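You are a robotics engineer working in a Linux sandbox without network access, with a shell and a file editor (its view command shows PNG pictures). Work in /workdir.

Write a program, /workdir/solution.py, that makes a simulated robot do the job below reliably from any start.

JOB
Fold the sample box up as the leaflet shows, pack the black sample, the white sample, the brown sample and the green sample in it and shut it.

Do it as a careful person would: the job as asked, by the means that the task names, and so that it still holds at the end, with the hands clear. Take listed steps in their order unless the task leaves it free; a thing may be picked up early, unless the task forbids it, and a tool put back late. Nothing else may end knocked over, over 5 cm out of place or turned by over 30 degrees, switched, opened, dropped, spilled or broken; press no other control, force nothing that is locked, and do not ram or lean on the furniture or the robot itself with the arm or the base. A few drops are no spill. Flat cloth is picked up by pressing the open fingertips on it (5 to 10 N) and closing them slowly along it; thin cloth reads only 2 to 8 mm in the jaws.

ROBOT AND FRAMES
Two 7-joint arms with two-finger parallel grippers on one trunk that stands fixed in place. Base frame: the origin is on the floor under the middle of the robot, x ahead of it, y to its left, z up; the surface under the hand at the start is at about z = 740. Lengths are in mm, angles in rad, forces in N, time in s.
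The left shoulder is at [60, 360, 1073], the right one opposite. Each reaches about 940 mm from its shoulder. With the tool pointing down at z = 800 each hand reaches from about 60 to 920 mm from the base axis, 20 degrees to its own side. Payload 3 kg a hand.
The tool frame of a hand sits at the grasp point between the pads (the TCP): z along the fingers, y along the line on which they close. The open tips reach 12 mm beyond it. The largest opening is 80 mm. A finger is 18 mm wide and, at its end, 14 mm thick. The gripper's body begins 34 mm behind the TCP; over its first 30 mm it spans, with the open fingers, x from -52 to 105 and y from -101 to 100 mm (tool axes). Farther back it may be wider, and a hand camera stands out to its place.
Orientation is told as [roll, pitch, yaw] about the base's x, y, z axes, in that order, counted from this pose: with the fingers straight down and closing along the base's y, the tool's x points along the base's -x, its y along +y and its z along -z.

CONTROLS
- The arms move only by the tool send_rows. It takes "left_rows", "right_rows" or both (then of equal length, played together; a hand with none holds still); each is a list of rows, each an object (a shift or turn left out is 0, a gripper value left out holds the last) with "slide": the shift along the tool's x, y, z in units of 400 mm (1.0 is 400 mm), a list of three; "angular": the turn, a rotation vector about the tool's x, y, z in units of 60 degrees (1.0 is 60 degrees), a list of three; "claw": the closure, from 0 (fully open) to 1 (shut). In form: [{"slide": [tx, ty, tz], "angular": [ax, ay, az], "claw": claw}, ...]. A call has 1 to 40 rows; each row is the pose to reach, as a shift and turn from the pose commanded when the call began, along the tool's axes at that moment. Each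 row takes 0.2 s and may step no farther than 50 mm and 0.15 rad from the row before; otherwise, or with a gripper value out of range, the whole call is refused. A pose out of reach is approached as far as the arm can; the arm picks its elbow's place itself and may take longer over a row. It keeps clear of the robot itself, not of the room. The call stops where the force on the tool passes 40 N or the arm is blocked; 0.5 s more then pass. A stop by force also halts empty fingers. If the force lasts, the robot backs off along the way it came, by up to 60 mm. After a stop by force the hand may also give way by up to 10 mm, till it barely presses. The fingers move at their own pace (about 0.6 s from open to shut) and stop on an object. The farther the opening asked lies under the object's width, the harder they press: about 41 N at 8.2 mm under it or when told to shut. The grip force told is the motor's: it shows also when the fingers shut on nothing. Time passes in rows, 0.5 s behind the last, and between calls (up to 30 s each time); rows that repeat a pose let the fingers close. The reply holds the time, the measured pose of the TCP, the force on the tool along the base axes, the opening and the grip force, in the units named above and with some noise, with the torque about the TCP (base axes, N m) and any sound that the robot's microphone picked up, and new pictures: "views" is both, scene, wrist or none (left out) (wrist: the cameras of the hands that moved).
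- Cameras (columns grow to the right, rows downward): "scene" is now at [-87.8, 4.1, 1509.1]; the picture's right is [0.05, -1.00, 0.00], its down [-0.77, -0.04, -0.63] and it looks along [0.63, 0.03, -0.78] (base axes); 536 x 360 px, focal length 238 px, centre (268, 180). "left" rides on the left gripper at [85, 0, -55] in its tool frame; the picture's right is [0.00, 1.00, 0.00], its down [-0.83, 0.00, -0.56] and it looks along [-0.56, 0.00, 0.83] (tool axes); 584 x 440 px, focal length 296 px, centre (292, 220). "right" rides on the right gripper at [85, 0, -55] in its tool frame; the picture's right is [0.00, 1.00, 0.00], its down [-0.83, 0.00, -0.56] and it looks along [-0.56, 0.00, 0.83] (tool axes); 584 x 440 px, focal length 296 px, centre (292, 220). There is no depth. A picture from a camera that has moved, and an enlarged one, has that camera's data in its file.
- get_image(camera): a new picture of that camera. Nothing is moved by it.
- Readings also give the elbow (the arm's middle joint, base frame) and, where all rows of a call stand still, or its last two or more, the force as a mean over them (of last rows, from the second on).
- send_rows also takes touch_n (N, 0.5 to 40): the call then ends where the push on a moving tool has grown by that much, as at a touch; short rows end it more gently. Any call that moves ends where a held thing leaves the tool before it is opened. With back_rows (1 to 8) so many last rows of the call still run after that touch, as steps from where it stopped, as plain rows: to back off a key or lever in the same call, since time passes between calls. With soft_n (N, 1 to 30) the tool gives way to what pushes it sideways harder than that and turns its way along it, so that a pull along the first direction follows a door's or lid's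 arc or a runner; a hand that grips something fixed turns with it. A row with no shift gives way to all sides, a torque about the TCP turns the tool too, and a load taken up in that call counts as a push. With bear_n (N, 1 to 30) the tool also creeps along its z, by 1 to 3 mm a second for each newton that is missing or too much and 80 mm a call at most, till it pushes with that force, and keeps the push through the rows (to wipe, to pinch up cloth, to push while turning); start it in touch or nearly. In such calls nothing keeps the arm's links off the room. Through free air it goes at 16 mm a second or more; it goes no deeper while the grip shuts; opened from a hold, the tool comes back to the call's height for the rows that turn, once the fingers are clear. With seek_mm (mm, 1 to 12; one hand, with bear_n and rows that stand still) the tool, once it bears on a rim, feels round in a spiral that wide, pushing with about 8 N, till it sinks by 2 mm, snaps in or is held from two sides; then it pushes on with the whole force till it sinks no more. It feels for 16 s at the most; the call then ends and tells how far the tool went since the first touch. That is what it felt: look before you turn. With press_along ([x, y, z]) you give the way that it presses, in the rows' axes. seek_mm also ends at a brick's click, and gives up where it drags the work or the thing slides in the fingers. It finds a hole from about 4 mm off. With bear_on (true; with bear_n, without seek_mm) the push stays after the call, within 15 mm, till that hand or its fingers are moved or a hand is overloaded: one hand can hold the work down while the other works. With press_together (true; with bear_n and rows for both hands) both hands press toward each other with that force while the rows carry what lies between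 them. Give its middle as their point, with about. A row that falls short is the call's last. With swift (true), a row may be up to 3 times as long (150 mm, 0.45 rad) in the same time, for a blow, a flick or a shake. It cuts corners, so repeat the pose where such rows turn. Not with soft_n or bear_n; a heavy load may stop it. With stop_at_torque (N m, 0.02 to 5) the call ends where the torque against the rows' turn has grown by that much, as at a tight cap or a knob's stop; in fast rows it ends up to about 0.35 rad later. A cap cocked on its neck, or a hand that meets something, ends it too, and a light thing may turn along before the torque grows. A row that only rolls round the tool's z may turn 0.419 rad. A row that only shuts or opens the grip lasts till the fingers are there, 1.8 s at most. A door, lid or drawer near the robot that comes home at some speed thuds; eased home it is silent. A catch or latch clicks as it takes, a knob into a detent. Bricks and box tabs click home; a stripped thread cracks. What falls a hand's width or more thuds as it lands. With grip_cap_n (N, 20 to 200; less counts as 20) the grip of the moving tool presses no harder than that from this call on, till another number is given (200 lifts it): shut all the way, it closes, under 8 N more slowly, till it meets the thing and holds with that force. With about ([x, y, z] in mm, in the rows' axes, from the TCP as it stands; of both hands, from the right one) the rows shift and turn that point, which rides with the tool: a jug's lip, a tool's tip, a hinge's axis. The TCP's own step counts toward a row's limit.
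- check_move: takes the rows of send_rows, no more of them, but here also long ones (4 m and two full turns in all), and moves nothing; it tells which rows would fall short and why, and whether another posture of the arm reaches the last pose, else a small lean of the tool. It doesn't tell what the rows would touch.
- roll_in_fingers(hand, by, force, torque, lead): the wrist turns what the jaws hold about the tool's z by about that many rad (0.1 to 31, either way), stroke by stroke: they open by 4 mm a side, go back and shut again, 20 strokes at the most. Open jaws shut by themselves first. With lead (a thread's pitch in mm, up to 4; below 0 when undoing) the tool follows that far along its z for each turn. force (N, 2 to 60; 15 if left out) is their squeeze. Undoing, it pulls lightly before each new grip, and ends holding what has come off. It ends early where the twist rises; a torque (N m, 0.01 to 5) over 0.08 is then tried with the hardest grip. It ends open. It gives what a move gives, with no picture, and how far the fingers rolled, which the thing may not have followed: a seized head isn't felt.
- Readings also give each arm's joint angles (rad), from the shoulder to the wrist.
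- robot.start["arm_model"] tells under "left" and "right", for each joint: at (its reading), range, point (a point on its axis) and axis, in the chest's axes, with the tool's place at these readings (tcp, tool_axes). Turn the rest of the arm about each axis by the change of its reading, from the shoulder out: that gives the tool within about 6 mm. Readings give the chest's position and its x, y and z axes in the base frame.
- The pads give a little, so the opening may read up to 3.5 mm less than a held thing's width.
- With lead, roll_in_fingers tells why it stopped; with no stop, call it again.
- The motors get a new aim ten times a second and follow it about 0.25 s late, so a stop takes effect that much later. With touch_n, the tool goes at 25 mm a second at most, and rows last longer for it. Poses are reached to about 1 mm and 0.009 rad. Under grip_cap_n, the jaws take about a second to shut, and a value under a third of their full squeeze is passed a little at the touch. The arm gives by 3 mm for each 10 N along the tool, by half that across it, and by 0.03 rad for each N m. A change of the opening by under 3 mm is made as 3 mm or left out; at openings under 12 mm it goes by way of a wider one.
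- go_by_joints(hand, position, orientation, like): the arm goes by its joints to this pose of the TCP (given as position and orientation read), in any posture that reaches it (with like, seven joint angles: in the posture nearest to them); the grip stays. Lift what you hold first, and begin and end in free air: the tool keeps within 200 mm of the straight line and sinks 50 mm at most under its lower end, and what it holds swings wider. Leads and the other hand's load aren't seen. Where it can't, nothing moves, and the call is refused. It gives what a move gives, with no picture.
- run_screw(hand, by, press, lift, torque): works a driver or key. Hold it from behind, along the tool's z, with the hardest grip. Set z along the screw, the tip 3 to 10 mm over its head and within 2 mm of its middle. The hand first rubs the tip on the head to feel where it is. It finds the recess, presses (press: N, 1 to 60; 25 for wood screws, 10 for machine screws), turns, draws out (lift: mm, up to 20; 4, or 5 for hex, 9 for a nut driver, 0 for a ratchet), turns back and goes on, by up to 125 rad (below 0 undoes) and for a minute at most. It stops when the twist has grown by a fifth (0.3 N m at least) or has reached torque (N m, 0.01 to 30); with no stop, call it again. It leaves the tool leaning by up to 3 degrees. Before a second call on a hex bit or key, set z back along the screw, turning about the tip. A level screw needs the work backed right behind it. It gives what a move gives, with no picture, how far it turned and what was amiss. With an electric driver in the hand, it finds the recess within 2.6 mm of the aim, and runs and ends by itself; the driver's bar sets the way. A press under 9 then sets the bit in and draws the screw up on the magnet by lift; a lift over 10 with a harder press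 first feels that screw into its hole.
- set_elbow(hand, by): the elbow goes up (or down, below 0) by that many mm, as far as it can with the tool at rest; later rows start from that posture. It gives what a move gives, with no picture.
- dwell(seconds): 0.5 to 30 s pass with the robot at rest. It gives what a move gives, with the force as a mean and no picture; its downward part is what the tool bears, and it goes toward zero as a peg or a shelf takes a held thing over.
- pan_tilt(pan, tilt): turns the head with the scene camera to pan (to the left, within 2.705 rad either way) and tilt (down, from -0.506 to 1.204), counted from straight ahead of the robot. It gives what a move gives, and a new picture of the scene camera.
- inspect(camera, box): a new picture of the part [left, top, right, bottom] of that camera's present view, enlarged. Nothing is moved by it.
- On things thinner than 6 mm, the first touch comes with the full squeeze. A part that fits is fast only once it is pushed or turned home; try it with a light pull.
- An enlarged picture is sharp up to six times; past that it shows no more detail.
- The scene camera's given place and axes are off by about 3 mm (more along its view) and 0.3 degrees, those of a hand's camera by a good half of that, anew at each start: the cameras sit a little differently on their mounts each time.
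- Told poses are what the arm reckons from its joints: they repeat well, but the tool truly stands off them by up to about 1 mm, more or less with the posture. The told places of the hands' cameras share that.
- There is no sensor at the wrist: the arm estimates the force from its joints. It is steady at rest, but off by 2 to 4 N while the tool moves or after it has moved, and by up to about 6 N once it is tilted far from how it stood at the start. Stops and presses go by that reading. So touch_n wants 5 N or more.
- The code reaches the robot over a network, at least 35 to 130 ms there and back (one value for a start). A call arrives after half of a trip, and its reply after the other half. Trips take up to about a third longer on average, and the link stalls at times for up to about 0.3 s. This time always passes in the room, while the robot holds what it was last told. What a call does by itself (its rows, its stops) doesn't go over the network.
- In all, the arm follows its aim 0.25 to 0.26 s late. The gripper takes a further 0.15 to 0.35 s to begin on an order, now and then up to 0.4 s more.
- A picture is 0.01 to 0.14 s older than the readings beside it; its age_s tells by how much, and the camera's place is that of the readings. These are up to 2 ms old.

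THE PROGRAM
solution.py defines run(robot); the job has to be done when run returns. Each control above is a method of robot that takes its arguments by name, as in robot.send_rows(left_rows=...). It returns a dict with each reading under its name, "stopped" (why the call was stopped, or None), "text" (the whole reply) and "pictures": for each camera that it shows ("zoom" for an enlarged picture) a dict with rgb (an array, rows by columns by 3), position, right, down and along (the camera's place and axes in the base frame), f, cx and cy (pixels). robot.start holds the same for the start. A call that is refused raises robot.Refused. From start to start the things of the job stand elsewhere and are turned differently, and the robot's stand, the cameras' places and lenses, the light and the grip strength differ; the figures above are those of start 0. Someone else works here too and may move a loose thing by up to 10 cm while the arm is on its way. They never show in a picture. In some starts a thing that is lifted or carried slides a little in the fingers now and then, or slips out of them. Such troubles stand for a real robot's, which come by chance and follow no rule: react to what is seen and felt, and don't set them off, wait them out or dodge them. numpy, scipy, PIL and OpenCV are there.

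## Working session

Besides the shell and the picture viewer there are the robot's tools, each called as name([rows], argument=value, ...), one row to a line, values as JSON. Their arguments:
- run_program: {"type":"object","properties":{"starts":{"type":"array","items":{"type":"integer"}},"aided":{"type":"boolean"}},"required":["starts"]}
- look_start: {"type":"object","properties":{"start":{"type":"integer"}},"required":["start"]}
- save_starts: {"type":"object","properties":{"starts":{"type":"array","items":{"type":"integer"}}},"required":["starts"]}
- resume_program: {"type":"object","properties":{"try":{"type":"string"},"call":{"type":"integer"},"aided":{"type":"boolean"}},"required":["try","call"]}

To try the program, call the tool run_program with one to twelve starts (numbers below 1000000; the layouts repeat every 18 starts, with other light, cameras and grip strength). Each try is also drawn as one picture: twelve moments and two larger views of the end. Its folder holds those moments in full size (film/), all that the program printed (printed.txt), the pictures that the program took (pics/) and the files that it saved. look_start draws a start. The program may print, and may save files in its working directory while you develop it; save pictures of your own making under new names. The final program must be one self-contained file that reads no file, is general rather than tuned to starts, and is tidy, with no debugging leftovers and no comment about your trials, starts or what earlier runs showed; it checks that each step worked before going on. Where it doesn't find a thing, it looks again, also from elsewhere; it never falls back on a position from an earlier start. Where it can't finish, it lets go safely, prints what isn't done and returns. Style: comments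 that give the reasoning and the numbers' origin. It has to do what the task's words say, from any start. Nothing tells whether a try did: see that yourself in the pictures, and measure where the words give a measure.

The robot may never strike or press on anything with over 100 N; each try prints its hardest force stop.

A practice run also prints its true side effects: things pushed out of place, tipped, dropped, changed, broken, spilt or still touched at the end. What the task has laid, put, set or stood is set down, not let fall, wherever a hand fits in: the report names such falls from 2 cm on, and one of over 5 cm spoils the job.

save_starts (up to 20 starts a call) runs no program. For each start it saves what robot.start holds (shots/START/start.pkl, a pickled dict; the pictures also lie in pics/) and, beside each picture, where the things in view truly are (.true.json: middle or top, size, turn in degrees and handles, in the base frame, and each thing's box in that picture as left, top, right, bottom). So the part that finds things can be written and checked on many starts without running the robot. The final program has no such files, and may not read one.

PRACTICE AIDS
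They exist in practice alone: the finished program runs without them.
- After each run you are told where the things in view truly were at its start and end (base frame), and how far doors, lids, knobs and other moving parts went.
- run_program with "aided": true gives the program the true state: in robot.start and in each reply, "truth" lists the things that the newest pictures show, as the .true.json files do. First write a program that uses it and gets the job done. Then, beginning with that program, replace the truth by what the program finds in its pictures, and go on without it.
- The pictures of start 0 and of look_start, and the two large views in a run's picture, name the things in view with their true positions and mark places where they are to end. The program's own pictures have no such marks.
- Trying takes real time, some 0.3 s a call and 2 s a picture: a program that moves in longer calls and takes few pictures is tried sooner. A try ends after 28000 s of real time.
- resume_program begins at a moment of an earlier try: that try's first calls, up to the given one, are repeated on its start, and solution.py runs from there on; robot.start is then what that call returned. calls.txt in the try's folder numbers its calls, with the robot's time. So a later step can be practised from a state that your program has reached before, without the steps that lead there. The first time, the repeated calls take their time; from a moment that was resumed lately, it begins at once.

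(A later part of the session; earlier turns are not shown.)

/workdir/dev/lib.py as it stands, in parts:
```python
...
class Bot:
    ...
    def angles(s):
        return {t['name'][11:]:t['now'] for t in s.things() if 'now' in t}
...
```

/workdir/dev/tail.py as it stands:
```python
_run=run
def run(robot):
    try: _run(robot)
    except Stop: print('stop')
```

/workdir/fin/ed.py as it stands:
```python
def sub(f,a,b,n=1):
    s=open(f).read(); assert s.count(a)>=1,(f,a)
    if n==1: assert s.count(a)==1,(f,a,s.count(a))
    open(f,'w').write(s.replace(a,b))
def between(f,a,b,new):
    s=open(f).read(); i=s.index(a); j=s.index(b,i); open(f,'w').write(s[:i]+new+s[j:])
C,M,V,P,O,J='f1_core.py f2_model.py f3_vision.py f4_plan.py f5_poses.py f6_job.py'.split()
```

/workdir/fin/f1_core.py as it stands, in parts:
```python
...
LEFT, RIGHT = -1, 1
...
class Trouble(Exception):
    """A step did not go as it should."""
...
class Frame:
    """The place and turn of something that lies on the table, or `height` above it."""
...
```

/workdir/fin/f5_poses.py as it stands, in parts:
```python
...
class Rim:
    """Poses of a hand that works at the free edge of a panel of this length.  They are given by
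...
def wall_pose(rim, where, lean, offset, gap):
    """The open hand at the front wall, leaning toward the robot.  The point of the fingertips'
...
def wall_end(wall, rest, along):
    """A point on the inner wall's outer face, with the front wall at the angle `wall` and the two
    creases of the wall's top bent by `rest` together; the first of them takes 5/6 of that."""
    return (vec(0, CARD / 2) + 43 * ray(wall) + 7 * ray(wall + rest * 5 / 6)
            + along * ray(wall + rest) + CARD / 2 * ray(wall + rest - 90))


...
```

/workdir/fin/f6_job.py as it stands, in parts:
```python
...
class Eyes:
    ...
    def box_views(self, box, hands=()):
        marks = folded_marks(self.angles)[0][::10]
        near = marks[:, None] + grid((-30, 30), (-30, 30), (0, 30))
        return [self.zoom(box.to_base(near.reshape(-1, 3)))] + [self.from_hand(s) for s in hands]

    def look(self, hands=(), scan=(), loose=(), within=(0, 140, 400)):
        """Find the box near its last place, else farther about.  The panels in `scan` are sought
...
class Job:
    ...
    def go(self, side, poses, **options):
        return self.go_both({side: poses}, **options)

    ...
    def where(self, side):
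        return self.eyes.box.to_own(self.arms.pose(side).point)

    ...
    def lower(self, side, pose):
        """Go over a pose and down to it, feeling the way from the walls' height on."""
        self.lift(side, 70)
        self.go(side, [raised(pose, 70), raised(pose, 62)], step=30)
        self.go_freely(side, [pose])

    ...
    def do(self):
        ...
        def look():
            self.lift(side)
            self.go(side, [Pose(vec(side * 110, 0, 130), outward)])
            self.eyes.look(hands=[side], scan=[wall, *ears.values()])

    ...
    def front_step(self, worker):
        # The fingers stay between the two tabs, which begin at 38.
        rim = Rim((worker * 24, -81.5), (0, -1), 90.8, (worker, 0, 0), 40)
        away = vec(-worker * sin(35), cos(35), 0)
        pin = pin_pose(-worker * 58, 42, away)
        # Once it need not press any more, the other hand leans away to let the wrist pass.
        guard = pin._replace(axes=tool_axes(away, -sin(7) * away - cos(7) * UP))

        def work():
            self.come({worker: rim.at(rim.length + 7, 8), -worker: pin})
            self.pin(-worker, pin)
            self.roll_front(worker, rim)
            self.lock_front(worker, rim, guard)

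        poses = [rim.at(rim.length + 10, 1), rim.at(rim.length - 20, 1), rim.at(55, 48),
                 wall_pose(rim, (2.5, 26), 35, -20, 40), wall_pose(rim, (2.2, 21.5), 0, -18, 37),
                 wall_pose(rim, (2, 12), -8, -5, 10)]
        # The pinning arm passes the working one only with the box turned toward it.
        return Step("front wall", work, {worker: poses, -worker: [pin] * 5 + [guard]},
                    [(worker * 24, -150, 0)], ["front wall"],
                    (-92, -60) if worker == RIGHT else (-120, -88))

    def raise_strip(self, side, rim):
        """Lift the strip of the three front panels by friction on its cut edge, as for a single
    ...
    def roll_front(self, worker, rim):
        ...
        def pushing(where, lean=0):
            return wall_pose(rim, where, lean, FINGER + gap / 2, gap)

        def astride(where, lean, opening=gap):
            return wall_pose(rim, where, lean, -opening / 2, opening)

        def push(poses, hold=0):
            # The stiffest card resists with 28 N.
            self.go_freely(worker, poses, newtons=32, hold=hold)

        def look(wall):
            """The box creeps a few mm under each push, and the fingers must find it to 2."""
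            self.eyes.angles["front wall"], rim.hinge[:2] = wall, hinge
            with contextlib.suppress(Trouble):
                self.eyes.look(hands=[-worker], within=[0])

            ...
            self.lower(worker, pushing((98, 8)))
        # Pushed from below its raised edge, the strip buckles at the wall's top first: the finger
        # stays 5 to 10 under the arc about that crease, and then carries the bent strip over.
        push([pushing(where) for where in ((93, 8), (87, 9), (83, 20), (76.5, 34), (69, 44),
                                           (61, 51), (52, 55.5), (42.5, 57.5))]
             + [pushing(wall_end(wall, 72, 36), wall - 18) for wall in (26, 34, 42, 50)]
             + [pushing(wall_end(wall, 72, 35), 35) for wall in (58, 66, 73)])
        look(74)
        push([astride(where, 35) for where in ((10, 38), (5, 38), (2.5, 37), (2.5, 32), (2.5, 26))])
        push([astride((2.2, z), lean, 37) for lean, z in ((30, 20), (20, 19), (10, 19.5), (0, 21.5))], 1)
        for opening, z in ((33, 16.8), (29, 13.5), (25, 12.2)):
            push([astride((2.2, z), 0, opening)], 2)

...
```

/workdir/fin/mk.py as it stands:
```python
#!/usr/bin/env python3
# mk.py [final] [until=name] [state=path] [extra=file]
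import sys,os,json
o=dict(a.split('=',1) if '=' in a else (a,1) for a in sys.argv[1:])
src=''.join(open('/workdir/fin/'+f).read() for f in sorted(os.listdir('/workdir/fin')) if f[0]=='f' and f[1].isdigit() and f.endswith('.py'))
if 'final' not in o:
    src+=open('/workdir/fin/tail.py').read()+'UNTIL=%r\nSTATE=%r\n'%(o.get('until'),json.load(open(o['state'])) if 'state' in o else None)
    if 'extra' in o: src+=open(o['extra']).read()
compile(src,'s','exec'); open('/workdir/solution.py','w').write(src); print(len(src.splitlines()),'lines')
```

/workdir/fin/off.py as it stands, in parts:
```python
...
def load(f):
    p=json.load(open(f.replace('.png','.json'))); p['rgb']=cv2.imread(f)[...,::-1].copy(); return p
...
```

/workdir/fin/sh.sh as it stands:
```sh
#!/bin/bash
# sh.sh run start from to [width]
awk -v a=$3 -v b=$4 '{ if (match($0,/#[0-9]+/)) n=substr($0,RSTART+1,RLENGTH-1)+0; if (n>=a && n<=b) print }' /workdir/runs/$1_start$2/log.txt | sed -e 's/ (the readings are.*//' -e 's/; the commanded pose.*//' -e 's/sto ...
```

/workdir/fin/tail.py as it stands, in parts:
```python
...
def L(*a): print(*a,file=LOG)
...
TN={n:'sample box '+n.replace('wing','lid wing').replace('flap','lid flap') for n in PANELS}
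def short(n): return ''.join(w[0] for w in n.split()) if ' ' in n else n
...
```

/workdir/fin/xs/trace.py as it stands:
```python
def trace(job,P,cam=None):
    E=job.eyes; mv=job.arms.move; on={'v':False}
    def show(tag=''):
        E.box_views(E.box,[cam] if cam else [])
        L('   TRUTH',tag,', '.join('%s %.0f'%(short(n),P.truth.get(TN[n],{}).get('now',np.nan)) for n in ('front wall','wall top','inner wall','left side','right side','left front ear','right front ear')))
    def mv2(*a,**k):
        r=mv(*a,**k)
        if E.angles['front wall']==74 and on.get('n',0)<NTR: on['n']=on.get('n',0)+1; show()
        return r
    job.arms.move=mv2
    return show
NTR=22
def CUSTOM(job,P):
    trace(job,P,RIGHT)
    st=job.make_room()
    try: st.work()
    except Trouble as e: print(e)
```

resume_program(try="069_start41", call=176, aided=true)

```text
start 41: the program ran to its end; ended at 406 s after 80 calls; force stops 0; side effects: none; picture: runs/072_start41/film.png
truly, at the start (base frame, mm): sample box middle [479.0, 236.0, 741.0], turned -106.0 degrees; sample middle [294.0, -76.0, 762.0], turned -68.0 degrees; sample box inside top [481.0, 235.0, 743.0], turned -106.0 degrees; sample middle [368.0, -51.0, 762.0], turned -75.0 degrees; sample middle [442.0, -25.0, 762.0], turned -73.0 degrees; sample middle [516.0, 0.0, 762.0], turned -66.0 degrees; sample board middle [405.0, -38.0, 746.0], turned -71.0 degrees; sample box left side middle [513.0, 354.0, 741.0], turned to 0.0 degrees (shut 90.0, open 0.0); sample box left back ear middle [612.0, 326.0, 741.0], turned to 0.0 degrees (shut 90.0, open 0.0); sample box left front ear middle [412.0, 383.0, 741.0], turned to -0.0 degrees (shut 90.0, open 0.0); sample box back wall middle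 [579.0, 208.0, 741.0], turned to -0.0 degrees (shut 90.0, open 0.0); sample box front wall middle [380.0, 264.0, 741.0], turned to -0.0 degrees (shut 90.0, open 0.0); sample box wall top middle [356.0, 271.0, 741.0], turned to -0.0 degrees (shut 90.0, open 0.0); sample box right back ear middle [544.0, 90.0, 741.0], turned to 0.0 degrees (shut 90.0, open 0.0); sample box inner wall middle [333.0, 278.0, 741.0], turned to 0.0 degrees (shut 90.0, open 0.0); sample box right side middle [445.0, 117.0, 741.0], turned to 0.0 degrees (shut 90.0, open 0.0)
truly, at the end (base frame, mm): sample box middle [573.0, 154.0, 742.0], turned -100.0 degrees; sample middle [294.0, -77.0, 762.0], turned -70.0 degrees; sample box inside top [575.0, 153.0, 743.0], turned -100.0 degrees; sample middle [369.0, -54.0, 762.0], turned -77.0 degrees; sample middle [443.0, -31.0, 762.0], turned -75.0 degrees; sample middle [517.0, -7.0, 762.0], turned -68.0 degrees; sample box right back ear middle [636.0, 64.0, 764.0], turned to 89.6 degrees (shut 90.0, open 0.0); sample box right side middle [555.0, 53.0, 763.0], turned to 88.6 degrees (shut 90.0, open 0.0); sample box wall top middle [496.0, 168.0, 785.0], turned to 79.0 degrees (shut 90.0, open 0.0); sample box back wall middle [675.0, 136.0, 742.0], turned to -0.1 degrees (shut 90.0, open 0.0); sample box inner wall middle [499.0, 167.0, 765.0], turned to 99.9 degrees (shut 90.0, open 0.0); sample box front wall middle [492.0, 168.0, 763.0], turned to 89.4 degrees (shut 90.0, open 0.0); sample box left front ear middle [509.0, 241.0, 764.0], turned to 89.5 degrees (shut 90.0, open 0.0); sample box left side middle [591.0, 254.0, 763.0], turned to 88.6 degrees (shut 90.0, open 0.0); sample box left back ear middle [664.0, 216.0, 764.0],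 turned to 90.0 degrees (shut 90.0, open 0.0); sample box lid middle [771.0, 118.0, 741.0], turned to 0.1 degrees (shut 90.0, open 0.0)
truly, parts that move: sample box left side turns from 90 (shut) to 0 (open) degrees: 0 at the start, 0 to 91 on the way, 88.6 at the end; sample box left back ear turns from 90 (shut) to 0 (open) degrees: 0 at the start, 0 to 90.1 on the way, 90 at the end; sample box left front ear turns from 90 (shut) to 0 (open) degrees: -0 at the start, -0 to 97.2 on the way, 89.5 at the end; sample box back wall turns from 90 (shut) to 0 (open) degrees: -0 at the start, -0.9 to 0.1 on the way, -0.1 at the end; sample box front wall turns from 90 (shut) to 0 (open) degrees: -0 at the start, -0 to 90.6 on the way, 89.4 at the end; sample box wall top turns from 90 (shut) to 0 (open) degrees: -0 at the start, -0 to 98 on the way, 79 at the end; sample box right back ear turns from 90 (shut) to 0 (open) degrees: 0 at the start, 0 to 89.7 on the way, 89.6 at the end; sample box inner wall turns from 90 (shut) to 0 (open) degrees: 0 at the start, 0 to 108.1 on the way, 99.9 at the end
```

```bash
cd /workdir/fin; ./sh.sh 072 41 186 290 130 | sed -e 's/{[^}]*}//' | head -64
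```

```text
  #186 352 2  R(57.7,43.0,15.5) F(3,-2,6) w0.0  
  #187 354 7  R(57.1,43.6,15.1) F(9,-5,27) w0.0  
  #188 355 3  L(-23.6,-186.1,61.1) F(0,-1,-3) w40.0 pin28  
  #189 357 9  L(-24.2,-186.5,18.4) F(-1,-0,1) w40.0 pin28  
  #190 359 6  L(-24.8,-186.8,14.9) F(-2,-1,9) w39.8 pin27  
  #191 361 6  L(-23.9,-213.8,12.5) F(-3,-1,-2) w40.0 pin26  
  #192 361 1  L(-24.6,-211.7,13.0) F(-2,-2,-2) w40.0 pin27  
  #193 362 1  L(-24.5,-208.1,13.0) F(-3,-1,-1) w40.0 pin26  
  #194 363 3  L(-23.9,-204.8,12.7) F(-5,-4,-1) w39.6 pin26  
  #195 364 2  L(-24.1,-204.2,12.8) F(-6,-7,1) w39.2 pin28  
  #196 365 2  L(-24.2,-203.7,12.7) F(-6,-10,4) w38.8 pin28  
  #197 368 12  L(-24.5,-186.1,63.3) F(-2,-7,2) w39.2 pin27  
  #198 371 9  L(-24.6,-210.4,19.2) F(0,-1,-0) w40.0 pin28  
 LOOK #200 p6 share (0.84) (572.1,153.7,-100.3) err (-1.9,1.7,-0.3) fw 6/7, wt nan/1, iw nan/1, ls 85/85, lfe 87/88, lbe 90/90, rs
  #201 379 37  L(-24.5,-95.9,59.3) F(0,-4,0) w40.0 pin26  
 LOOK #203 p8 share (0.88) (572.8,153.5,-100.2) err (-1.2,1.5,-0.2) fw 74/72, wt nan/62, iw nan/10, ls 85/85, lfe 87/88, lbe 90/90
  #204 381 8  L(-23.9,-73.9,47.9) F(1,2,4) w40.4 pin27  
   TRUTH  fw 90, wt 75, iw 11, ls 86, rs 86, lfe 97, rfe 97
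  #207 384 9  L(-24.4,-63.9,34.6) F(-1,1,3) w36.8 pin26  
   TRUTH  fw 89, wt 98, iw 32, ls 91, rs 90, lfe 91, rfe 91
  #210 385 4  L(-24.3,-66.1,29.8) F(-2,0,5) w32.2 pin26  
   TRUTH  fw 89, wt 98, iw 42, ls 91, rs 90, lfe 91, rfe 90
  #213 387 3  L(-24.4,-67.8,26.3) F(-2,1,2) w28.6 pin27  
   TRUTH  fw 89, wt 98, iw 50, ls 91, rs 90, lfe 90, rfe 90
  #216 389 3  L(-24.1,-70.2,24.6) F(-2,1,4) w24.0 pin29  
   TRUTH  fw 89, wt 98, iw 58, ls 91, rs 90, lfe 90, rfe 90
  #219 391 4  R(60.0,40.8,21.4) F(-0,-1,-0) w0.0  
   TRUTH  fw 89, wt 98, iw 58, ls 91, rs 90, lfe 90, rfe 90
  #222 392 2  R(57.6,42.7,17.4) F(1,-0,-0) w0.0  
   TRUTH  fw 89, wt 98, iw 58, ls 91, rs 90, lfe 90, rfe 90
  #225 394 2  L(-24.9,-72.7,24.5) F(-0,-2,1) w16.0  
   TRUTH  fw 88, wt 79, iw 89, ls 89, rs 89, lfe 90, rfe 90
  #228 395 2  L(-24.9,-77.6,24.8) F(-3,2,3) w12.4  
   TRUTH  fw 89, wt 71, iw 102, ls 89, rs 89, lfe 90, rfe 90
  #231 396 2  L(-24.5,-78.8,24.7) F(-1,-0,3) w10.8  
   TRUTH  fw 90, wt 70, iw 106, ls 89, rs 89, lfe 90, rfe 90
  #234 398 2  L(-24.9,-77.9,24.5) F(-1,-3,6) w9.2  
   TRUTH  fw 90, wt 72, iw 108, ls 88, rs 88, lfe 90, rfe 90
  #237 399 2  L(-24.5,-77.3,24.3) F(-2,0,5) w9.4  
   TRUTH  fw 91, wt 76, iw 105, ls 88, rs 88, lfe 90, rfe 90
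  #240 400 2  L(-23.8,-76.6,24.2) F(-3,2,5) w10.4  heard: click, click
   TRUTH  fw 91, wt 80, iw 101, ls 89, rs 89, lfe 90, rfe 90
  #243 401 2  L(-25.0,-77.0,23.9) F(-1,-1,4) w9.6  
   TRUTH  fw 91, wt 79, iw 101, ls 89, rs 89, lfe 90, rfe 90
  #246 402 2  L(-24.8,-78.3,23.6) F(-0,2,3) w9.4  
   TRUTH  fw 90, wt 79, iw 102, ls 89, rs 89, lfe 90, rfe 90
  #249 404 4  L(-24.7,-78.7,22.9) F(-2,-0,0) w30.4  
   TRUTH  fw 89, wt 79, iw 100, ls 89, rs 89, lfe 90, rfe 90
  #252 406 5  L(-24.2,-78.8,108.1) F(-2,-1,-0) w30.4  
   TRUTH  fw 89, wt 79, iw 100, ls 89, rs 89, lfe 90, rfe 90
 LOOK #256 p44 share (0.95) (572.0,155.5,-100.1) err (-1.0,1.5,-0.1) fw 91/89, wt 80/79, iw 99/100, ls 84/89, lfe 90/90, lbe 90/90
END #256 t=406 real=114 [left ears, left side, right ears, right side]
```

```bash
cd /workdir/fin; sed -n '/def roll_front/,/def lock_front/p' old/f6_job.py | tail -32; for d in ../runs/06[0-8]_start*; do [ -f $d/log.txt ] || continue; awk -v d=$(basename $d) '/^STEP/{f=($0~/front wall/)} f&&/touch_n/&&/w(2[0-9]|3[0-9])\./{match($0,/F\([^)]*\) w[0-9.]*/); s=s" "substr($0,RSTART+1,RLENGTH-1); if($0~/as much as/) s=s"!"} END{if(s) print d,s}' $d/log.txt | cut -c1-260; done | tail -42
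```

```text
        def astride(where, lean, opening=gap):
            return wall_pose(rim, where, lean, -opening / 2, opening)

        def push(poses, hold=0):
            self.go_freely(worker, poses, newtons=16, hold=hold)

        angles = self.eyes.angles
        if wall_end(angles["front wall"], angles["wall top"] + angles["inner wall"], 41)[1] > 13:
            self.lower(worker, pushing((98, 8)))
        else:
            reach, height = self.seat(worker, rim, 7)
            rise = vec(0, height - 0.7)
            push([pushing(reach * ray(angle) + rise) for angle in range(3, 37, 3)])
            self.go(worker, [pushing(87.6 * ray(angle) + rise) for angle in (28, 20, 14)]
                    + [pushing((98, 15)), pushing((98, 8))], step=8)
        # Pushed from below its raised edge, the strip buckles at the wall's top first.
        push([pushing((93, 8))] + [pushing(wall_end(wall, rest, 41) - (1.5, 5)) for wall, rest in (
            (8, 5), (13, 14), (17, 25), (18, 36), (18, 48), (18, 60), (18, 72))]
             + [pushing(wall_end(wall, 72, 36), wall - 18) for wall in (26, 34, 42, 50)]
             + [pushing(wall_end(wall, 72, 35), 35) for wall in (58, 66, 73)])
        # The box may have crept under that push, and the fingers must now find the wall to 2 mm.
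        self.eyes.angles.update({"front wall": 73, "wall top": 60, "inner wall": 12})
        with contextlib.suppress(Trouble):
            self.eyes.look(hands=[-worker], within=[0])
        push([astride(where, 35) for where in ((8, 40), (5, 39), (2.5, 38), (2.5, 32), (2.5, 26))])
        push([astride((2.2, 20), 30, 28)], 2)
        push([astride((2.2, 19), 20, 31)], 1)
        push([astride((2.2, 19.5), 10, 34), astride((2.2, 21.5), 0, 37)], 1)
        for opening, z in ((33, 16.8), (29, 13.5), (25, 12.2)):
            push([astride((2.2, z), 0, opening)], 2)

    def lock_front(self, worker, rim, guard):
060_start0  (0,-1,0) w32.0 (-1,-8,1) w31.2 (-2,-1,2) w32.1 (-0,1,9) w32.8 (0,-0,6) w28.5 (0,-0,12) w28.3 (-1,0,6) w31.7 (0,2,4) w37.4 (0,1,4) w32.5
060_start12  (-0,-3,-2) w32.0 (1,-8,-2) w31.3 (0,-3,4) w32.1 (-1,-3,9) w32.9 (-1,-1,5) w27.9 (-1,0,8) w28.1 (-3,-2,6) w30.3 (-1,-1,3) w37.6 (-0,0,3) w33.4 (-1,1,4) w27.9 (-0,1,4) w24.4
060_start2  (1,0,0) w32.0 (2,-6,0) w31.0 (1,-1,3) w32.0 (2,-0,9) w33.1 (2,-0,14) w29.2 (1,3,6) w32.0 (-1,-1,5) w36.0 (0,1,1) w33.1 (-0,3,0) w33.1 (-1,1,4) w32.8 (-1,2,1) w28.1 (-2,0,5) w28.1 (0,2,0) w25.2 (0,1,0) w25.2 (0,1,1) w25.2 (-1,0,5) w24.8
060_start7  (-1,-1,1) w32.0 (2,-6,-1) w30.9 (3,-9,2) w30.6
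065_start18  (1,2,-1) w32.0 (2,-5,1) w30.9 (3,1,2) w32.2 (2,2,6) w33.5 (3,1,9) w29.2 (2,4,2) w33.1 (2,-3,1) w37.7 (1,2,1) w32.8 (1,5,3) w32.9 (2,3,2) w29.5 (3,4,2) w26.3 (0,1,0) w30.0
065_start19  (-0,1,1) w32.1 (-2,-4,0) w31.4 (-3,-3,2) w32.1 (-2,-0,7) w32.8 (-2,-3,14) w28.1 (-2,2,5) w31.6 (1,2,4) w37.8 (1,2,6) w33.3 (-0,0,6) w28.1 (-0,4,0) w25.1 (2,3,4) w24.8
065_start23  (0,0,-2) w32.0 (-2,-5,-2) w31.4 (-2,-3,1) w32.0 (-2,-1,7) w32.6 (-2,-3,10) w28.2 (-3,-2,5) w30.7 (-1,-1,3) w37.8 (-2,0,1) w33.6 (-2,1,1) w33.3 (-1,1,1) w33.3 (-1,1,4) w32.6 (0,2,4) w29.1 (0,3,2) w23.4 (-0,0,-2) w30.1
065_start25  (-1,1,4) w31.8 (3,-6,-1) w31.1 (1,-4,3) w31.1! (1,-0,1) w31.8 (3,-2,5) w32.2 (1,2,16) w33.2 (2,-2,7) w28.3! (0,-0,-0) w30.1 (0,-1,2) w31.8 (-0,-2,4) w31.8 (4,-2,16) w32.9 (6,-3,28) w29.7 (-1,0,8) w31.5! (-2,1,0) w30.1 (-0,1,2) w31.8 (0,-4,2) w31.8
065_start27  (2,3,0) w31.9 (-0,-6,1) w31.1 (0,-1,5) w31.9 (1,-3,5) w32.1! (2,-1,7) w31.9 (2,-1,3) w31.7 (2,1,11) w32.8 (1,2,14) w28.8 (2,3,9) w32.3 (-0,2,4) w37.8 (0,3,4) w33.0 (2,5,5) w29.4 (1,5,5) w26.0 (-1,-1,1) w30.0
065_start29  (-1,-1,-0) w31.9 (-3,-5,0) w31.5 (1,-3,3) w31.9 (4,-1,8) w32.5 (1,-1,12) w28.6 (1,-2,7) w30.4 (0,-2,4) w37.4 (0,3,1) w33.6 (0,2,3) w32.8 (-1,2,5) w29.2 (-1,4,3) w25.6 (0,0,2) w30.0
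065_start30  (-0,-0,0) w32.0 (-1,-8,2) w31.3 (-1,-4,3) w32.0 (-0,-4,8) w32.6 (0,-1,6) w28.4 (-1,-2,12) w28.2 (-1,0,6) w30.3 (-0,-0,3) w37.1 (0,1,4) w33.2 (-0,1,4) w29.6 (-1,2,2) w24.8
065_start35  (-0,-0,0) w32.0 (3,-5,-1) w31.1 (1,-2,3) w32.0 (2,0,8) w32.9 (3,-4,11) w28.8 (-0,-1,7) w31.1 (-0,-2,4) w38.0 (0,0,5) w33.7 (-1,-1,6) w29.3 (1,-1,5) w25.6
066_start25  (1,-1,2) w31.8 (1,-7,-1) w31.1 (1,-1,-2) w31.8 (-1,1,2) w31.8 (-1,0,3) w28.0 (0,-1,-1) w31.1 (-0,-1,-1) w37.1 (1,-2,1) w32.9 (-0,2,3) w29.0 (0,-1,0) w24.8 (-1,-1,2) w31.8 (0,-3,5) w32.2 (2,-4,5) w32.9! (0,-3,2) w31.8 (-0,-1,2) w31.8 (0,1,11) w32.9
067_start25  (1,-2,1) w39.9 (3,-9,3) w38.8 (0,-3,5) w37.1 (2,-5,12) w31.1 (-1,2,2) w28.7 (3,-4,10) w28.7 (1,-2,3) w22.0 (0,-9,7) w22.8 (-0,-0,-1) w30.1
068_start27  (0,2,1) w39.9 (1,-5,0) w39.3 (0,-0,6) w37.2 (0,1,7) w32.1 (-1,3,-0) w29.2 (-1,4,1) w28.8 (1,4,3) w28.6 (2,5,4) w25.2 (-1,-0,1) w30.0
```

```bash
cd /workdir/fin; python3 - <<'EOF'
from ed import *
between(J,'        push([astride(where, 35) for where in ((10, 38)','        for opening, z in ((33, 16.8)','''        # The wall top's crease has to take its whole bend first, or the tabs will hang too high.
        # It does so only while the finger presses within about 20 of it.
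        push([astride(where, 35, 32) for where in ((8, 40), (5, 39), (2.5, 38), (2.5, 32), (2.5, 26))])
        push([astride((2.2, 21), 30, 32)], 1)
        push([astride((2.2, 19.5), 20, 32), astride((2.2, 19.5), 10, 35), astride((2.2, 21.5), 0, 38)], 1)
''')
sub(J,'def astride(where, lean, opening=gap):','def astride(where, lean, opening):')
EOF
./mk.py state=/workdir/runs/069_start42/state_194.json extra=xs/trace.py
```

```text
2005 lines
```

resume_program(try="069_start42", call=194, aided=true)

```text
start 42: the program ran to its end; ended at 466 s after 96 calls; force stops 0; side effects: none; picture: runs/073_start42/film.png
truly, at the start (base frame, mm): sample box middle [568.0, 156.0, 741.0], turned -97.0 degrees; sample middle [471.0, -169.0, 762.0], turned -76.0 degrees; sample box inside top [570.0, 156.0, 743.0], turned -97.0 degrees; sample middle [548.0, -153.0, 762.0], turned -83.0 degrees; sample middle [624.0, -138.0, 762.0], turned -81.0 degrees; sample middle [701.0, -123.0, 762.0], turned -74.0 degrees; sample box left side middle [583.0, 279.0, 741.0], turned to 0.0 degrees (shut 90.0, open 0.0); sample box left back ear middle [684.0, 267.0, 741.0], turned to 0.0 degrees (shut 90.0, open 0.0); sample box left front ear middle [478.0, 291.0, 741.0], turned to -0.0 degrees (shut 90.0, open 0.0); sample box back wall middle [671.0, 144.0, 741.0], turned to -0.0 degrees (shut 90.0, open 0.0); sample box left lid wing middle [784.0, 245.0, 741.0], turned to 0.0 degrees (shut 90.0, open 0.0); sample box front wall middle [466.0, 168.0, 741.0], turned to -0.0 degrees (shut 90.0, open 0.0); sample box wall top middle [441.0, 171.0, 741.0], turned to -0.0 degrees (shut 90.0, open 0.0); sample board middle [586.0, -146.0, 746.0], turned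 -79.0 degrees; sample box lid middle [768.0, 133.0, 741.0], turned to 0.0 degrees (shut 90.0, open 0.0); sample box inner wall middle [417.0, 174.0, 741.0], turned to -0.0 degrees (shut 90.0, open 0.0)
truly, at the end (base frame, mm): sample box middle [576.0, 160.0, 742.0], turned -96.0 degrees; sample middle [471.0, -169.0, 762.0], turned -76.0 degrees; sample box inside top [578.0, 160.0, 743.0], turned -96.0 degrees; sample middle [548.0, -153.0, 762.0], turned -83.0 degrees; sample middle [624.0, -138.0, 762.0], turned -81.0 degrees; sample middle [701.0, -123.0, 762.0], turned -74.0 degrees; sample box right back ear middle [646.0, 74.0, 764.0], turned to 88.6 degrees (shut 90.0, open 0.0); sample box right side middle [565.0, 58.0, 763.0], turned to 88.7 degrees (shut 90.0, open 0.0); sample box wall top middle [498.0, 168.0, 785.0], turned to 79.7 degrees (shut 90.0, open 0.0); sample box inner wall middle [502.0, 168.0, 765.0], turned to 99.1 degrees (shut 90.0, open 0.0); sample box back wall middle [679.0, 149.0, 742.0], turned to -0.1 degrees (shut 90.0, open 0.0); sample box front wall middle [495.0, 169.0, 763.0], turned to 89.4 degrees (shut 90.0, open 0.0); sample box left front ear middle [506.0, 243.0, 764.0], turned to 89.5 degrees (shut 90.0, open 0.0); sample box left side middle [587.0, 261.0, 763.0], turned to 88.7 degrees (shut 90.0, open 0.0); sample box left back ear middle [664.0, 228.0, 764.0], turned to 85.9 degrees (shut 90.0, open 0.0); sample box lid middle [776.0, 138.0, 741.0], turned to 0.1 degrees (shut 90.0, open 0.0)
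truly, parts that move: sample box left side turns from 90 (shut) to 0 (open) degrees: 0 at the start, 0 to 90.5 on the way, 88.7 at the end; sample box left back ear turns from 90 (shut) to 0 (open) degrees: 0 at the start, 0 to 86.1 on the way, 85.9 at the end; sample box left front ear turns from 90 (shut) to 0 (open) degrees: -0 at the start, -0 to 99.4 on the way, 89.5 at the end; sample box back wall turns from 90 (shut) to 0 (open) degrees: -0 at the start, -1 to 0.2 on the way, -0.1 at the end; sample box left lid wing turns from 90 (shut) to 0 (open) degrees: 0 at the start, 0 to 0 on the way, 0 at the end; sample box front wall turns from 90 (shut) to 0 (open) degrees: -0 at the start, -0 to 91 on the way, 89.4 at the end; sample box wall top turns from 90 (shut) to 0 (open) degrees: -0 at the start, -0.1 to 97.9 on the way, 79.7 at the end; sample box lid turns from 90 (shut) to 0 (open) degrees: 0 at the start, 0 to 0.1 on the way, 0.1 at the end
```

```bash
cd /workdir/fin; ./sh.sh 073 42 209 290 130 | sed -e 's/{[^}]*}//' | head -54
```

```text
  #209 408 6  L(-24.0,-213.5,12.6) F(-0,-4,0) w39.9 pin27  
  #210 409 1  L(-24.6,-211.4,12.9) F(-1,-5,-1) w39.9 pin28  
  #211 410 1  L(-24.4,-207.4,12.6) F(-0,-4,-1) w39.9 pin26  
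  #212 411 3  L(-24.5,-205.3,13.2) F(-2,-7,-1) w39.3 pin27  
  #213 412 2  L(-24.8,-204.4,13.4) F(-2,-12,-0) w38.6 pin27  
  #214 415 12  L(-24.7,-186.9,64.1) F(-3,-8,-2) w39.1 pin26  
  #215 418 9  L(-24.4,-211.0,19.7) F(0,-2,0) w39.9 pin30  
 LOOK #217 p6 share (0.88) (573.6,159.2,-96.4) err (-0.4,0.2,-0.4) fw 6/8, wt nan/1, iw nan/1, ls 82/82, lfe 85/86, lbe 88/86, rs 
  #218 426 38  L(-24.5,-96.6,59.5) F(-0,-6,2) w40.1 pin28  
 LOOK #220 p8 share (0.91) (574.8,159.1,-96.3) err (0.8,0.1,-0.3) fw 74/75, wt nan/58, iw nan/10, ls 82/82, lfe 85/87, lbe 88/86, 
  #221 429 9  L(-24.5,-76.4,47.9) F(-0,-3,10) w33.4 pin28  
   TRUTH  fw 91, wt 72, iw 18, ls 86, rs 86, lfe 99, rfe 100
  #224 430 3  L(-24.6,-76.2,44.7) F(-1,-8,15) w32.5 pin28  
   TRUTH  fw 91, wt 76, iw 27, ls 88, rs 88, lfe 99, rfe 99
  #227 433 7  L(-24.2,-63.9,34.0) F(-2,-5,5) w38.2 pin28  
   TRUTH  fw 91, wt 98, iw 29, ls 90, rs 90, lfe 93, rfe 93
  #230 435 4  L(-24.3,-69.5,30.6) F(-2,-4,2) w27.5 pin28 STOP row 4 (left hand): the held thing left the tool
  #231 436 1  L(-24.1,-66.3,29.5) F(-2,-2,3) w33.6 pin28  
   TRUTH  fw 90, wt 97, iw 41, ls 90, rs 90, lfe 91, rfe 91
  #234 438 3  L(-23.9,-68.8,26.5) F(-2,-4,4) w28.6 pin27  
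   TRUTH  fw 90, wt 98, iw 49, ls 90, rs 90, lfe 90, rfe 90
  #237 440 3  L(-24.0,-72.2,25.3) F(1,-4,-2) w22.5 pin27 STOP row 3 (left hand): the held thing left the tool
  #238 441 1  L(-24.0,-72.2,25.3) F(0,-5,0) w22.3 pin27  
   TRUTH  fw 90, wt 96, iw 61, ls 90, rs 90, lfe 90, rfe 90
  #241 443 4  R(59.6,40.7,21.3) F(-1,1,-2) w0.0  
   TRUTH  fw 88, wt 96, iw 59, ls 90, rs 90, lfe 90, rfe 90
  #244 444 2  R(58.1,41.3,17.3) F(0,2,-0) w0.0  
   TRUTH  fw 88, wt 96, iw 59, ls 90, rs 90, lfe 90, rfe 90
  #247 446 2  L(-24.0,-71.7,25.1) F(-1,-3,1) w19.5  
   TRUTH  fw 88, wt 90, iw 72, ls 90, rs 90, lfe 90, rfe 90
  #250 448 2  L(-24.2,-75.6,25.2) F(1,-2,-2) w14.9  
   TRUTH  fw 89, wt 77, iw 92, ls 90, rs 90, lfe 90, rfe 90
  #253 450 2  L(-24.2,-77.1,25.7) F(1,-1,0) w14.7  
   TRUTH  fw 89, wt 76, iw 93, ls 90, rs 90, lfe 90, rfe 90
  #256 451 2  L(-23.9,-75.5,25.7) F(-1,-3,3) w14.1  
   TRUTH  fw 90, wt 71, iw 100, ls 88, rs 88, lfe 91, rfe 91
  #259 453 2  L(-24.2,-77.0,25.4) F(-1,-2,3) w10.5  
   TRUTH  fw 90, wt 70, iw 107, ls 88, rs 88, lfe 90, rfe 90
  #262 454 2  L(-24.1,-78.7,25.3) F(-2,1,6) w10.3  
   TRUTH  fw 90, wt 70, iw 110, ls 88, rs 88, lfe 90, rfe 90
  #265 455 2  L(-23.8,-78.4,25.0) F(-2,0,2) w9.4  
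   TRUTH  fw 90, wt 74, iw 106, ls 88, rs 88, lfe 90, rfe 90
  #268 457 2  L(-23.7,-78.2,24.8) F(-2,-1,1) w9.4  
   TRUTH  fw 90, wt 78, iw 103, ls 88, rs 88, lfe 90, rfe 90
  #271 458 2  L(-23.5,-77.2,24.5) F(-0,-4,4) w9.7  heard: click, click
   TRUTH  fw 91, wt 80, iw 101, ls 89, rs 89, lfe 90, rfe 90
  #274 459 2  L(-23.4,-75.5,24.7) F(-1,-3,3) w10.5  
   TRUTH  fw 91, wt 80, iw 101, ls 89, rs 89, lfe 90, rfe 90
  #277 460 2  L(-23.8,-76.2,24.1) F(-1,-3,2) w9.7  
   TRUTH  fw 91, wt 80, iw 101, ls 89, rs 89, lfe 90, rfe 90
  #280 462 2  L(-23.9,-77.3,24.1) F(1,-1,3) w9.4  
   TRUTH  fw 90, wt 80, iw 101, ls 89, rs 89, lfe 90, rfe 90
  #283 464 4  L(-24.1,-77.5,23.7) F(2,-1,0) w30.4  
   TRUTH  fw 89, wt 80, iw 99, ls 89, rs 89, lfe 90, rfe 90
```

```bash
cd /workdir/fin; ./sh.sh 069 42 299 352 170 | sed -e 's/{[^}]*}//' | grep -v "R(5[0-9]" | head -50
```

```text
 LOOK #299 p63 share (0.75) (567.8,164.5,-97.0) err (2.8,1.5,0.0) fw 125/52, wt nan/36, iw nan/72, ls 82/86, lfe 85/86, lbe 88/86, rs 82/83, rfe 87/87, rbe 91/89
 AROUND p65 leaflet (894,500,-94)  board (580,-144,-80) edge (391,100,0) samples bl(473,-169,-75) wh(549,-153,-84) br(624,-138,-81) gr(700,-123,-74) (2,1,0,1)
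STEP #302 t=528 front wall [left, right] room 28
 LOOK #306 p68 share (0.78) (568.5,163.8,-96.8) err (3.5,0.8,0.2) fw 125/52, wt nan/36, iw nan/72, ls 82/86, lfe 85/86, lbe 88/86, rs 82/85, rfe 87/87, rbe 91/89
  #311 543 2  L(-23.2,-213.5,61.6) F(-2,-3,1) w39.9 pin27  
  #312 546 9  L(-23.8,-212.9,19.8) F(-1,-3,-1) w39.9 pin28  
  #313 554 37  L(-23.7,-96.2,59.5) F(-1,-6,0) w40.1 pin26  
 LOOK #315 p70 share (0.93) (567.9,166.0,-97.0) err (0.9,1.0,-0.0) fw 74/59, wt nan/36, iw nan/72, ls 82/86, lfe 85/86, lbe 88/86, rs 82/84, rfe 87/87, rbe 91/89
  #316 556 8  L(-22.0,-75.3,65.8) F(-2,-6,7) w39.9 pin28 STOP row 7 (left hand): changed by as much as was asked
PRINT #316 Trouble with the front wall: the left hand met something on its way
  #318 558 2  L(-21.6,-74.7,88.0) F(-1,-3,-2) w39.9  
  #320 567 25  L(-370.4,-214.3,188.0) F(0,0,-1) w0.0 R(740.5,-75.1,189.8) F(-2,0,-1) w0.0  
  #321 570 go_by   L(-370.7,-214.5,190.0) F(0,-2,-3) w0.0 R(740.4,-74.9,189.8) F(1,-1,-1) w0.0  
 LOOK #324 p73 share (0.43,0.80) (586.2,163.9,-97.4) err (-1.8,1.9,-0.4) fw 116/52, wt nan/36, iw nan/72, ls 82/85, lfe 85/86, lbe 88/86, rs 82/84, rfe 87/87, rbe 91/89
 AROUND p75 leaflet (892,500,-94)  board (580,-144,-76) edge (391,100,0) samples bl(473,-169,-75) wh(549,-153,-82) br(623,-138,-81) gr(700,-122,-74) (2,1,1,1)
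STEP #327 t=570 front wall [left, right] room 29
 LOOK #331 p78 share (0.78) (586.5,163.4,-97.3) err (-1.5,1.4,-0.3) fw 116/52, wt nan/36, iw nan/72, ls 82/85, lfe 85/86, lbe 88/86, rs 82/84, rfe 87/87, rbe 91/88
  #337 588 2  L(-24.1,-213.5,60.6) F(-1,-2,-0) w39.9 pin26  
  #338 590 9  L(-24.8,-214.1,17.7) F(-1,-1,-0) w39.9 pin26  
  #339 599 37  L(-24.6,-95.9,57.9) F(-1,-4,-1) w40.1 pin27  
 LOOK #341 p80 share (0.93) (589.2,164.8,-97.4) err (0.2,0.8,-0.4) fw 74/54, wt nan/36, iw nan/72, ls 82/85, lfe 85/86, lbe 88/86, rs 82/84, rfe 87/87, rbe 91/88
  #342 602 9  L(-23.8,-75.2,65.8) F(0,-3,4) w39.9 pin30 STOP row 8 (left hand): changed by as much as was asked
PRINT #342 Trouble with the front wall: the left hand met something on its way
  #344 604 2  L(-25.0,-73.5,88.2) F(-1,-3,-2) w39.9  
  #346 612 25  L(-368.2,-238.3,187.2) F(-1,-3,-1) w0.0 R(742.0,-93.5,193.3) F(-0,-1,-0) w0.0  
  #347 616 go_by   L(-368.0,-238.9,190.0) F(-1,-3,-2) w0.0 R(741.8,-93.3,193.2) F(-1,1,-0) w0.0  
 LOOK #350 p83 share (0.45,0.82) (611.8,160.5,-99.3) err (-1.2,1.5,-0.3) fw 112/52, wt nan/36, iw nan/72, ls 82/85, lfe 85/86, lbe 88/86, rs 82/84, rfe 87/87, rbe 91/88
 AROUND p85 leaflet (892,500,-94)  board (584,-144,-78) edge (391,100,0) samples bl(473,-169,-75) wh(548,-153,-83) br(624,-138,-82) gr(700,-123,-76) (2,0,0,1)
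```

```bash
cd /workdir/fin; cat xs/trace.py > xs/wipe.py; cat >> xs/wipe.py <<'EOF'
def CUSTOM(job,P):
    job.eyes.box=Frame(574.8,159.8,-96.4); job.eyes.angles['front wall']=74
    global NTR; NTR=40
    show=trace(job,P); w=LEFT
    rim = Rim((w * 24, -81.5), (0, -1), 90.8, (w, 0, 0), 40)
    show()
    for gap,lean in ((12,0),(7,0),(0,6)):
        job.go(w,[wall_pose(rim,(2,12),lean,-4.7,15)],hold=2)
        job.go(w,[wall_pose(rim,(2,22),lean,-4.7,15)],step=5)
        job.go(w,[wall_pose(rim,(2,22),lean,-4.7,gap)],hold=3,grip_cap_n=20)
        try: job.go(w,[wall_pose(rim,(2,7),lean,-4.7,None)],step=2,touch_n=30)
        except Trouble as e: print(e)
        if job.arms.clicks: break
EOF
python3 - <<'EOF'
import json
d=json.load(open('/workdir/runs/069_start42/state_194.json')); d['n']=255; json.dump(d,open('/tmp/s.json','w'))
EOF
./mk.py state=/tmp/s.json extra=xs/wipe.py; grep -n "" ../runs/070_start42/calls.txt | sed -n '254,262p'; grep -E "#25[0-9]" ../runs/070_start42/log.txt | cut -c1-60
```

```text
2018 lines
254:254 446.9 s get_image
255:255 447.9 s send_rows
256:256 448.0 s inspect
257:257 448.2 s get_image
258:258 449.3 s send_rows
259:259 449.4 s inspect
260:260 449.5 s get_image
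261:261 450.5 s send_rows
262:262 450.7 s inspect
  #252 446 send_ 2 {'grip_cap_n': 200} L(-24.2,-77.7,24.2) F
  #255 448 send_ 2 {'grip_cap_n': 200} L(-24.1,-76.7,24.3) F
  #258 449 send_ 2 {'grip_cap_n': 200} L(-23.7,-76.2,23.9) F
```

resume_program(try="070_start42", call=255, aided=true)

```text
start 42: the program ran to its end; ended at 470 s after 26 calls; force stops 0; side effects: sample box is still touched; sample box front is still touched; sample box inner is still touched; picture: runs/074_start42/film.png
truly, at the start (base frame, mm): sample box middle [568.0, 156.0, 741.0], turned -97.0 degrees; sample middle [471.0, -169.0, 762.0], turned -76.0 degrees; sample box inside top [570.0, 156.0, 743.0], turned -97.0 degrees; sample middle [548.0, -153.0, 762.0], turned -83.0 degrees; sample middle [624.0, -138.0, 762.0], turned -81.0 degrees; sample middle [701.0, -123.0, 762.0], turned -74.0 degrees; sample box left side middle [583.0, 279.0, 741.0], turned to 0.0 degrees (shut 90.0, open 0.0); sample box left back ear middle [684.0, 267.0, 741.0], turned to 0.0 degrees (shut 90.0, open 0.0); sample box left front ear middle [478.0, 291.0, 741.0], turned to -0.0 degrees (shut 90.0, open 0.0); sample box back wall middle [671.0, 144.0, 741.0], turned to -0.0 degrees (shut 90.0, open 0.0); sample box left lid wing middle [784.0, 245.0, 741.0], turned to 0.0 degrees (shut 90.0, open 0.0); sample box front wall middle [466.0, 168.0, 741.0], turned to -0.0 degrees (shut 90.0, open 0.0); sample box wall top middle [441.0, 171.0, 741.0], turned to -0.0 degrees (shut 90.0, open 0.0); sample board middle [586.0, -146.0, 746.0], turned -79.0 degrees; sample box lid middle [768.0, 133.0, 741.0], turned to 0.0 degrees (shut 90.0, open 0.0); sample box inner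 wall middle [417.0, 174.0, 741.0], turned to -0.0 degrees (shut 90.0, open 0.0)
truly, at the end (base frame, mm): sample box middle [573.0, 160.0, 742.0], turned -97.0 degrees; sample middle [471.0, -169.0, 762.0], turned -76.0 degrees; sample box inside top [575.0, 160.0, 744.0], turned -97.0 degrees; sample middle [548.0, -153.0, 762.0], turned -83.0 degrees; sample middle [624.0, -138.0, 762.0], turned -81.0 degrees; sample middle [701.0, -123.0, 762.0], turned -74.0 degrees; sample box front wall middle [492.0, 170.0, 763.0], turned to 90.4 degrees (shut 90.0, open 0.0); sample box inner wall middle [498.0, 169.0, 766.0], turned to 116.7 degrees (shut 90.0, open 0.0); sample box wall top middle [495.0, 169.0, 786.0], turned to 62.9 degrees (shut 90.0, open 0.0); sample box right back ear middle [642.0, 74.0, 766.0], turned to 88.6 degrees (shut 90.0, open 0.0); sample box right side middle [561.0, 59.0, 764.0], turned to 87.8 degrees (shut 90.0, open 0.0); sample box back wall middle [676.0, 148.0, 743.0], turned to -0.9 degrees (shut 90.0, open 0.0); sample box left side middle [584.0, 262.0, 764.0], turned to 87.8 degrees (shut 90.0, open 0.0); sample box left back ear middle [661.0, 229.0, 766.0], turned to 85.9 degrees (shut 90.0, open 0.0); sample box lid middle [773.0, 137.0, 743.0], turned to -0.1 degrees (shut 90.0, open 0.0); sample box right lid wing middle [763.0, 24.0, 743.0], turned to 0.8 degrees (shut 90.0, open 0.0)
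truly, parts that move: sample box left side turns from 90 (shut) to 0 (open) degrees: 0 at the start, 0 to 88.2 on the way, 87.8 at the end; sample box left back ear turns from 90 (shut) to 0 (open) degrees: 0 at the start, 0 to 86.1 on the way, 85.9 at the end; sample box left front ear turns from 90 (shut) to 0 (open) degrees: -0 at the start, -0 to 105 on the way, 90 at the end; sample box back wall turns from 90 (shut) to 0 (open) degrees: -0 at the start, -1 to 4.5 on the way, -0.9 at the end; sample box left lid wing turns from 90 (shut) to 0 (open) degrees: 0 at the start, 0 to 0 on the way, 0 at the end; sample box front wall turns from 90 (shut) to 0 (open) degrees: -0 at the start, -0 to 92 on the way, 90.4 at the end; sample box wall top turns from 90 (shut) to 0 (open) degrees: -0 at the start, -0.1 to 70 on the way, 62.9 at the end; sample box lid turns from 90 (shut) to 0 (open) degrees: 0 at the start, -0.1 to 0.4 on the way, -0.1 at the end
```

```bash
cd /workdir/fin; ./sh.sh 074 42 255 300 150 | sed -e 's/{[^}]*}//' | head -34
```

```text
  #258 450 3  L(-23.6,-79.4,22.4) F(-2,-2,-0) w14.1  
   TRUTH  fw 90, wt 64, iw 109, ls 88, rs 88, lfe nan, rfe nan
  #260 452 2  L(-23.8,-78.8,32.3) F(-1,-2,-4) w13.9  
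   TRUTH  fw 89, wt 63, iw 109, ls 88, rs 88, lfe nan, rfe nan
  #262 454 4  L(-23.8,-79.1,31.9) F(-2,-4,-4) w12.0  
   TRUTH  fw 90, wt 63, iw 112, ls 88, rs 88, lfe nan, rfe nan
  #264 456 8  L(-24.0,-79.5,18.7) F(-2,-2,3) w11.8  
   TRUTH  fw 90, wt 65, iw 111, ls 88, rs 88, lfe nan, rfe nan
  #266 457 3  L(-23.8,-78.8,22.1) F(-2,-1,-4) w15.5  
   TRUTH  fw 89, wt 63, iw 108, ls 88, rs 88, lfe nan, rfe nan
  #268 458 2  L(-23.7,-78.1,32.9) F(-0,-2,-5) w15.5  
   TRUTH  fw 89, wt 62, iw 108, ls 88, rs 88, lfe nan, rfe nan
  #270 460 4  L(-24.3,-79.2,32.4) F(-2,-3,-6) w9.7  
   TRUTH  fw 90, wt 64, iw 116, ls 88, rs 88, lfe nan, rfe nan
  #272 463 8  L(-23.9,-78.4,19.3) F(-1,-3,3) w9.2  
   TRUTH  fw 90, wt 64, iw 115, ls 88, rs 88, lfe nan, rfe nan
  #274 465 3  L(-23.8,-80.6,22.8) F(-0,-1,-1) w16.0  
   TRUTH  fw 89, wt 60, iw 109, ls 88, rs 88, lfe nan, rfe nan
  #276 466 2  L(-23.9,-80.2,32.6) F(2,-1,-3) w16.0  
   TRUTH  fw 89, wt 60, iw 109, ls 88, rs 88, lfe nan, rfe nan
  #278 468 4  L(-23.9,-80.8,31.7) F(1,-4,-3) w10.9  
   TRUTH  fw 90, wt 62, iw 117, ls 88, rs 88, lfe nan, rfe nan
  #280 470 8  L(-24.5,-80.4,20.7) F(-4,-6,10) w10.1  
   TRUTH  fw 90, wt 63, iw 117, ls 88, rs 88, lfe nan, rfe nan
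END #281 t=470 real=45 [left ears, left side, right ears, right side]
```

```bash
cd /workdir/fin; python3 - <<'EOF'
from ed import *
between(J,'        def look(wall):\n','        for opening, z in ((33, 16.8)','''        def look(held, free):
            """The box creeps a few mm under each push, and the fingers must find it to 2.  The
            front wall's angles are those at which it is held now, and would rest if let go."""
            self.eyes.angles["front wall"], rim.hinge[:2] = held, hinge
            with contextlib.suppress(Trouble):
                self.eyes.look(hands=[-worker], within=[0])
            self.eyes.angles["front wall"] = free

        hinge, begun = rim.hinge[:2].copy(), self.eyes.angles["front wall"]
        if begun:
            self.lower(worker, pushing((98, 8)))
        else:
            self.raise_strip(worker, rim)
            self.eyes.angles.update({"wall top": None, "inner wall": None})
            look(7, 7)
        # Pushed from below its raised edge, the strip buckles at the wall's top first: the finger
        # stays 5 to 10 under the arc about that crease, and then carries the bent strip over.
        way = [pushing(where) for where in ((93, 8), (87, 9), (83, 20), (76.5, 34), (69, 44),
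                                            (61, 51), (52, 55.5), (42.5, 57.5))]
        way += [pushing(wall_end(wall, 72, 36), wall - 18) for wall in (26, 34, 42, 50)]
        if begun < 45:
            push(way + [pushing(wall_end(wall, 72, 35), 35) for wall in (58, 66, 73)])
            descent = ((8, 40), (5, 39), (2.5, 38), (2.5, 32), (2.5, 26))
        else:
            # Rolled once before, the strip curls away under the inner finger: the outer one pushes.
            push(way + [astride((45, 26), 35, gap), astride((10, 28), 35, gap)])
            descent = ((5, 30), (2.5, 30), (2.5, 26))
        look(74, 50)
        # The wall top's crease has to take its whole bend first, or the tabs will hang too high.
        # It does so only while the finger presses within about 20 of it.
        push([astride(where, 35, 32) for where in descent])
        push([astride((2.2, 21), 30, 32)], 1)
        push([astride((2.2, 19.5), 20, 32), astride((2.2, 19.5), 10, 35), astride((2.2, 21.5), 0, 38)], 1)
''')
sub(J,'''                    [(worker * 24, -150, 0)], ["front wall"],
                    (-92, -60) if worker == RIGHT else (-120, -88))''','''                    [(worker * 24, -150, 0)], yaws=(-92, -60) if worker == RIGHT else (-120, -88))''')
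EOF
cat > xs/retry.py <<'EOF'
def CUSTOM(job,P):
    E=job.eyes; mv=job.arms.move; st={'try':0,'n':0}
    rf=job.roll_front
    def rf2(*a): st['try']+=1; st['n']=0; rf(*a)
    job.roll_front=rf2
    def show():
        E.box_views(E.box)
        L('   TRUTH',', '.join('%s %.0f'%(short(n),P.truth.get(TN[n],{}).get('now',np.nan)) for n in ('front wall','wall top','inner wall','left side','right side','left front ear','right front ear')))
    def mv2(ways,*a,**k):
        r=mv(ways,*a,**k)
        if k.get('touch_n')==32 and abs(job.where(LEFT)[1]+80)<22:
            st['n']+=1; show()
            if (st['try'],st['n']) in ((1,2),(2,7)): raise Trouble('forced')
        return r
    job.arms.move=mv2
    job.do()
EOF
./mk.py state=/workdir/runs/069_start41/state_176.json extra=xs/retry.py until=flap
```

```text
2010 lines
```

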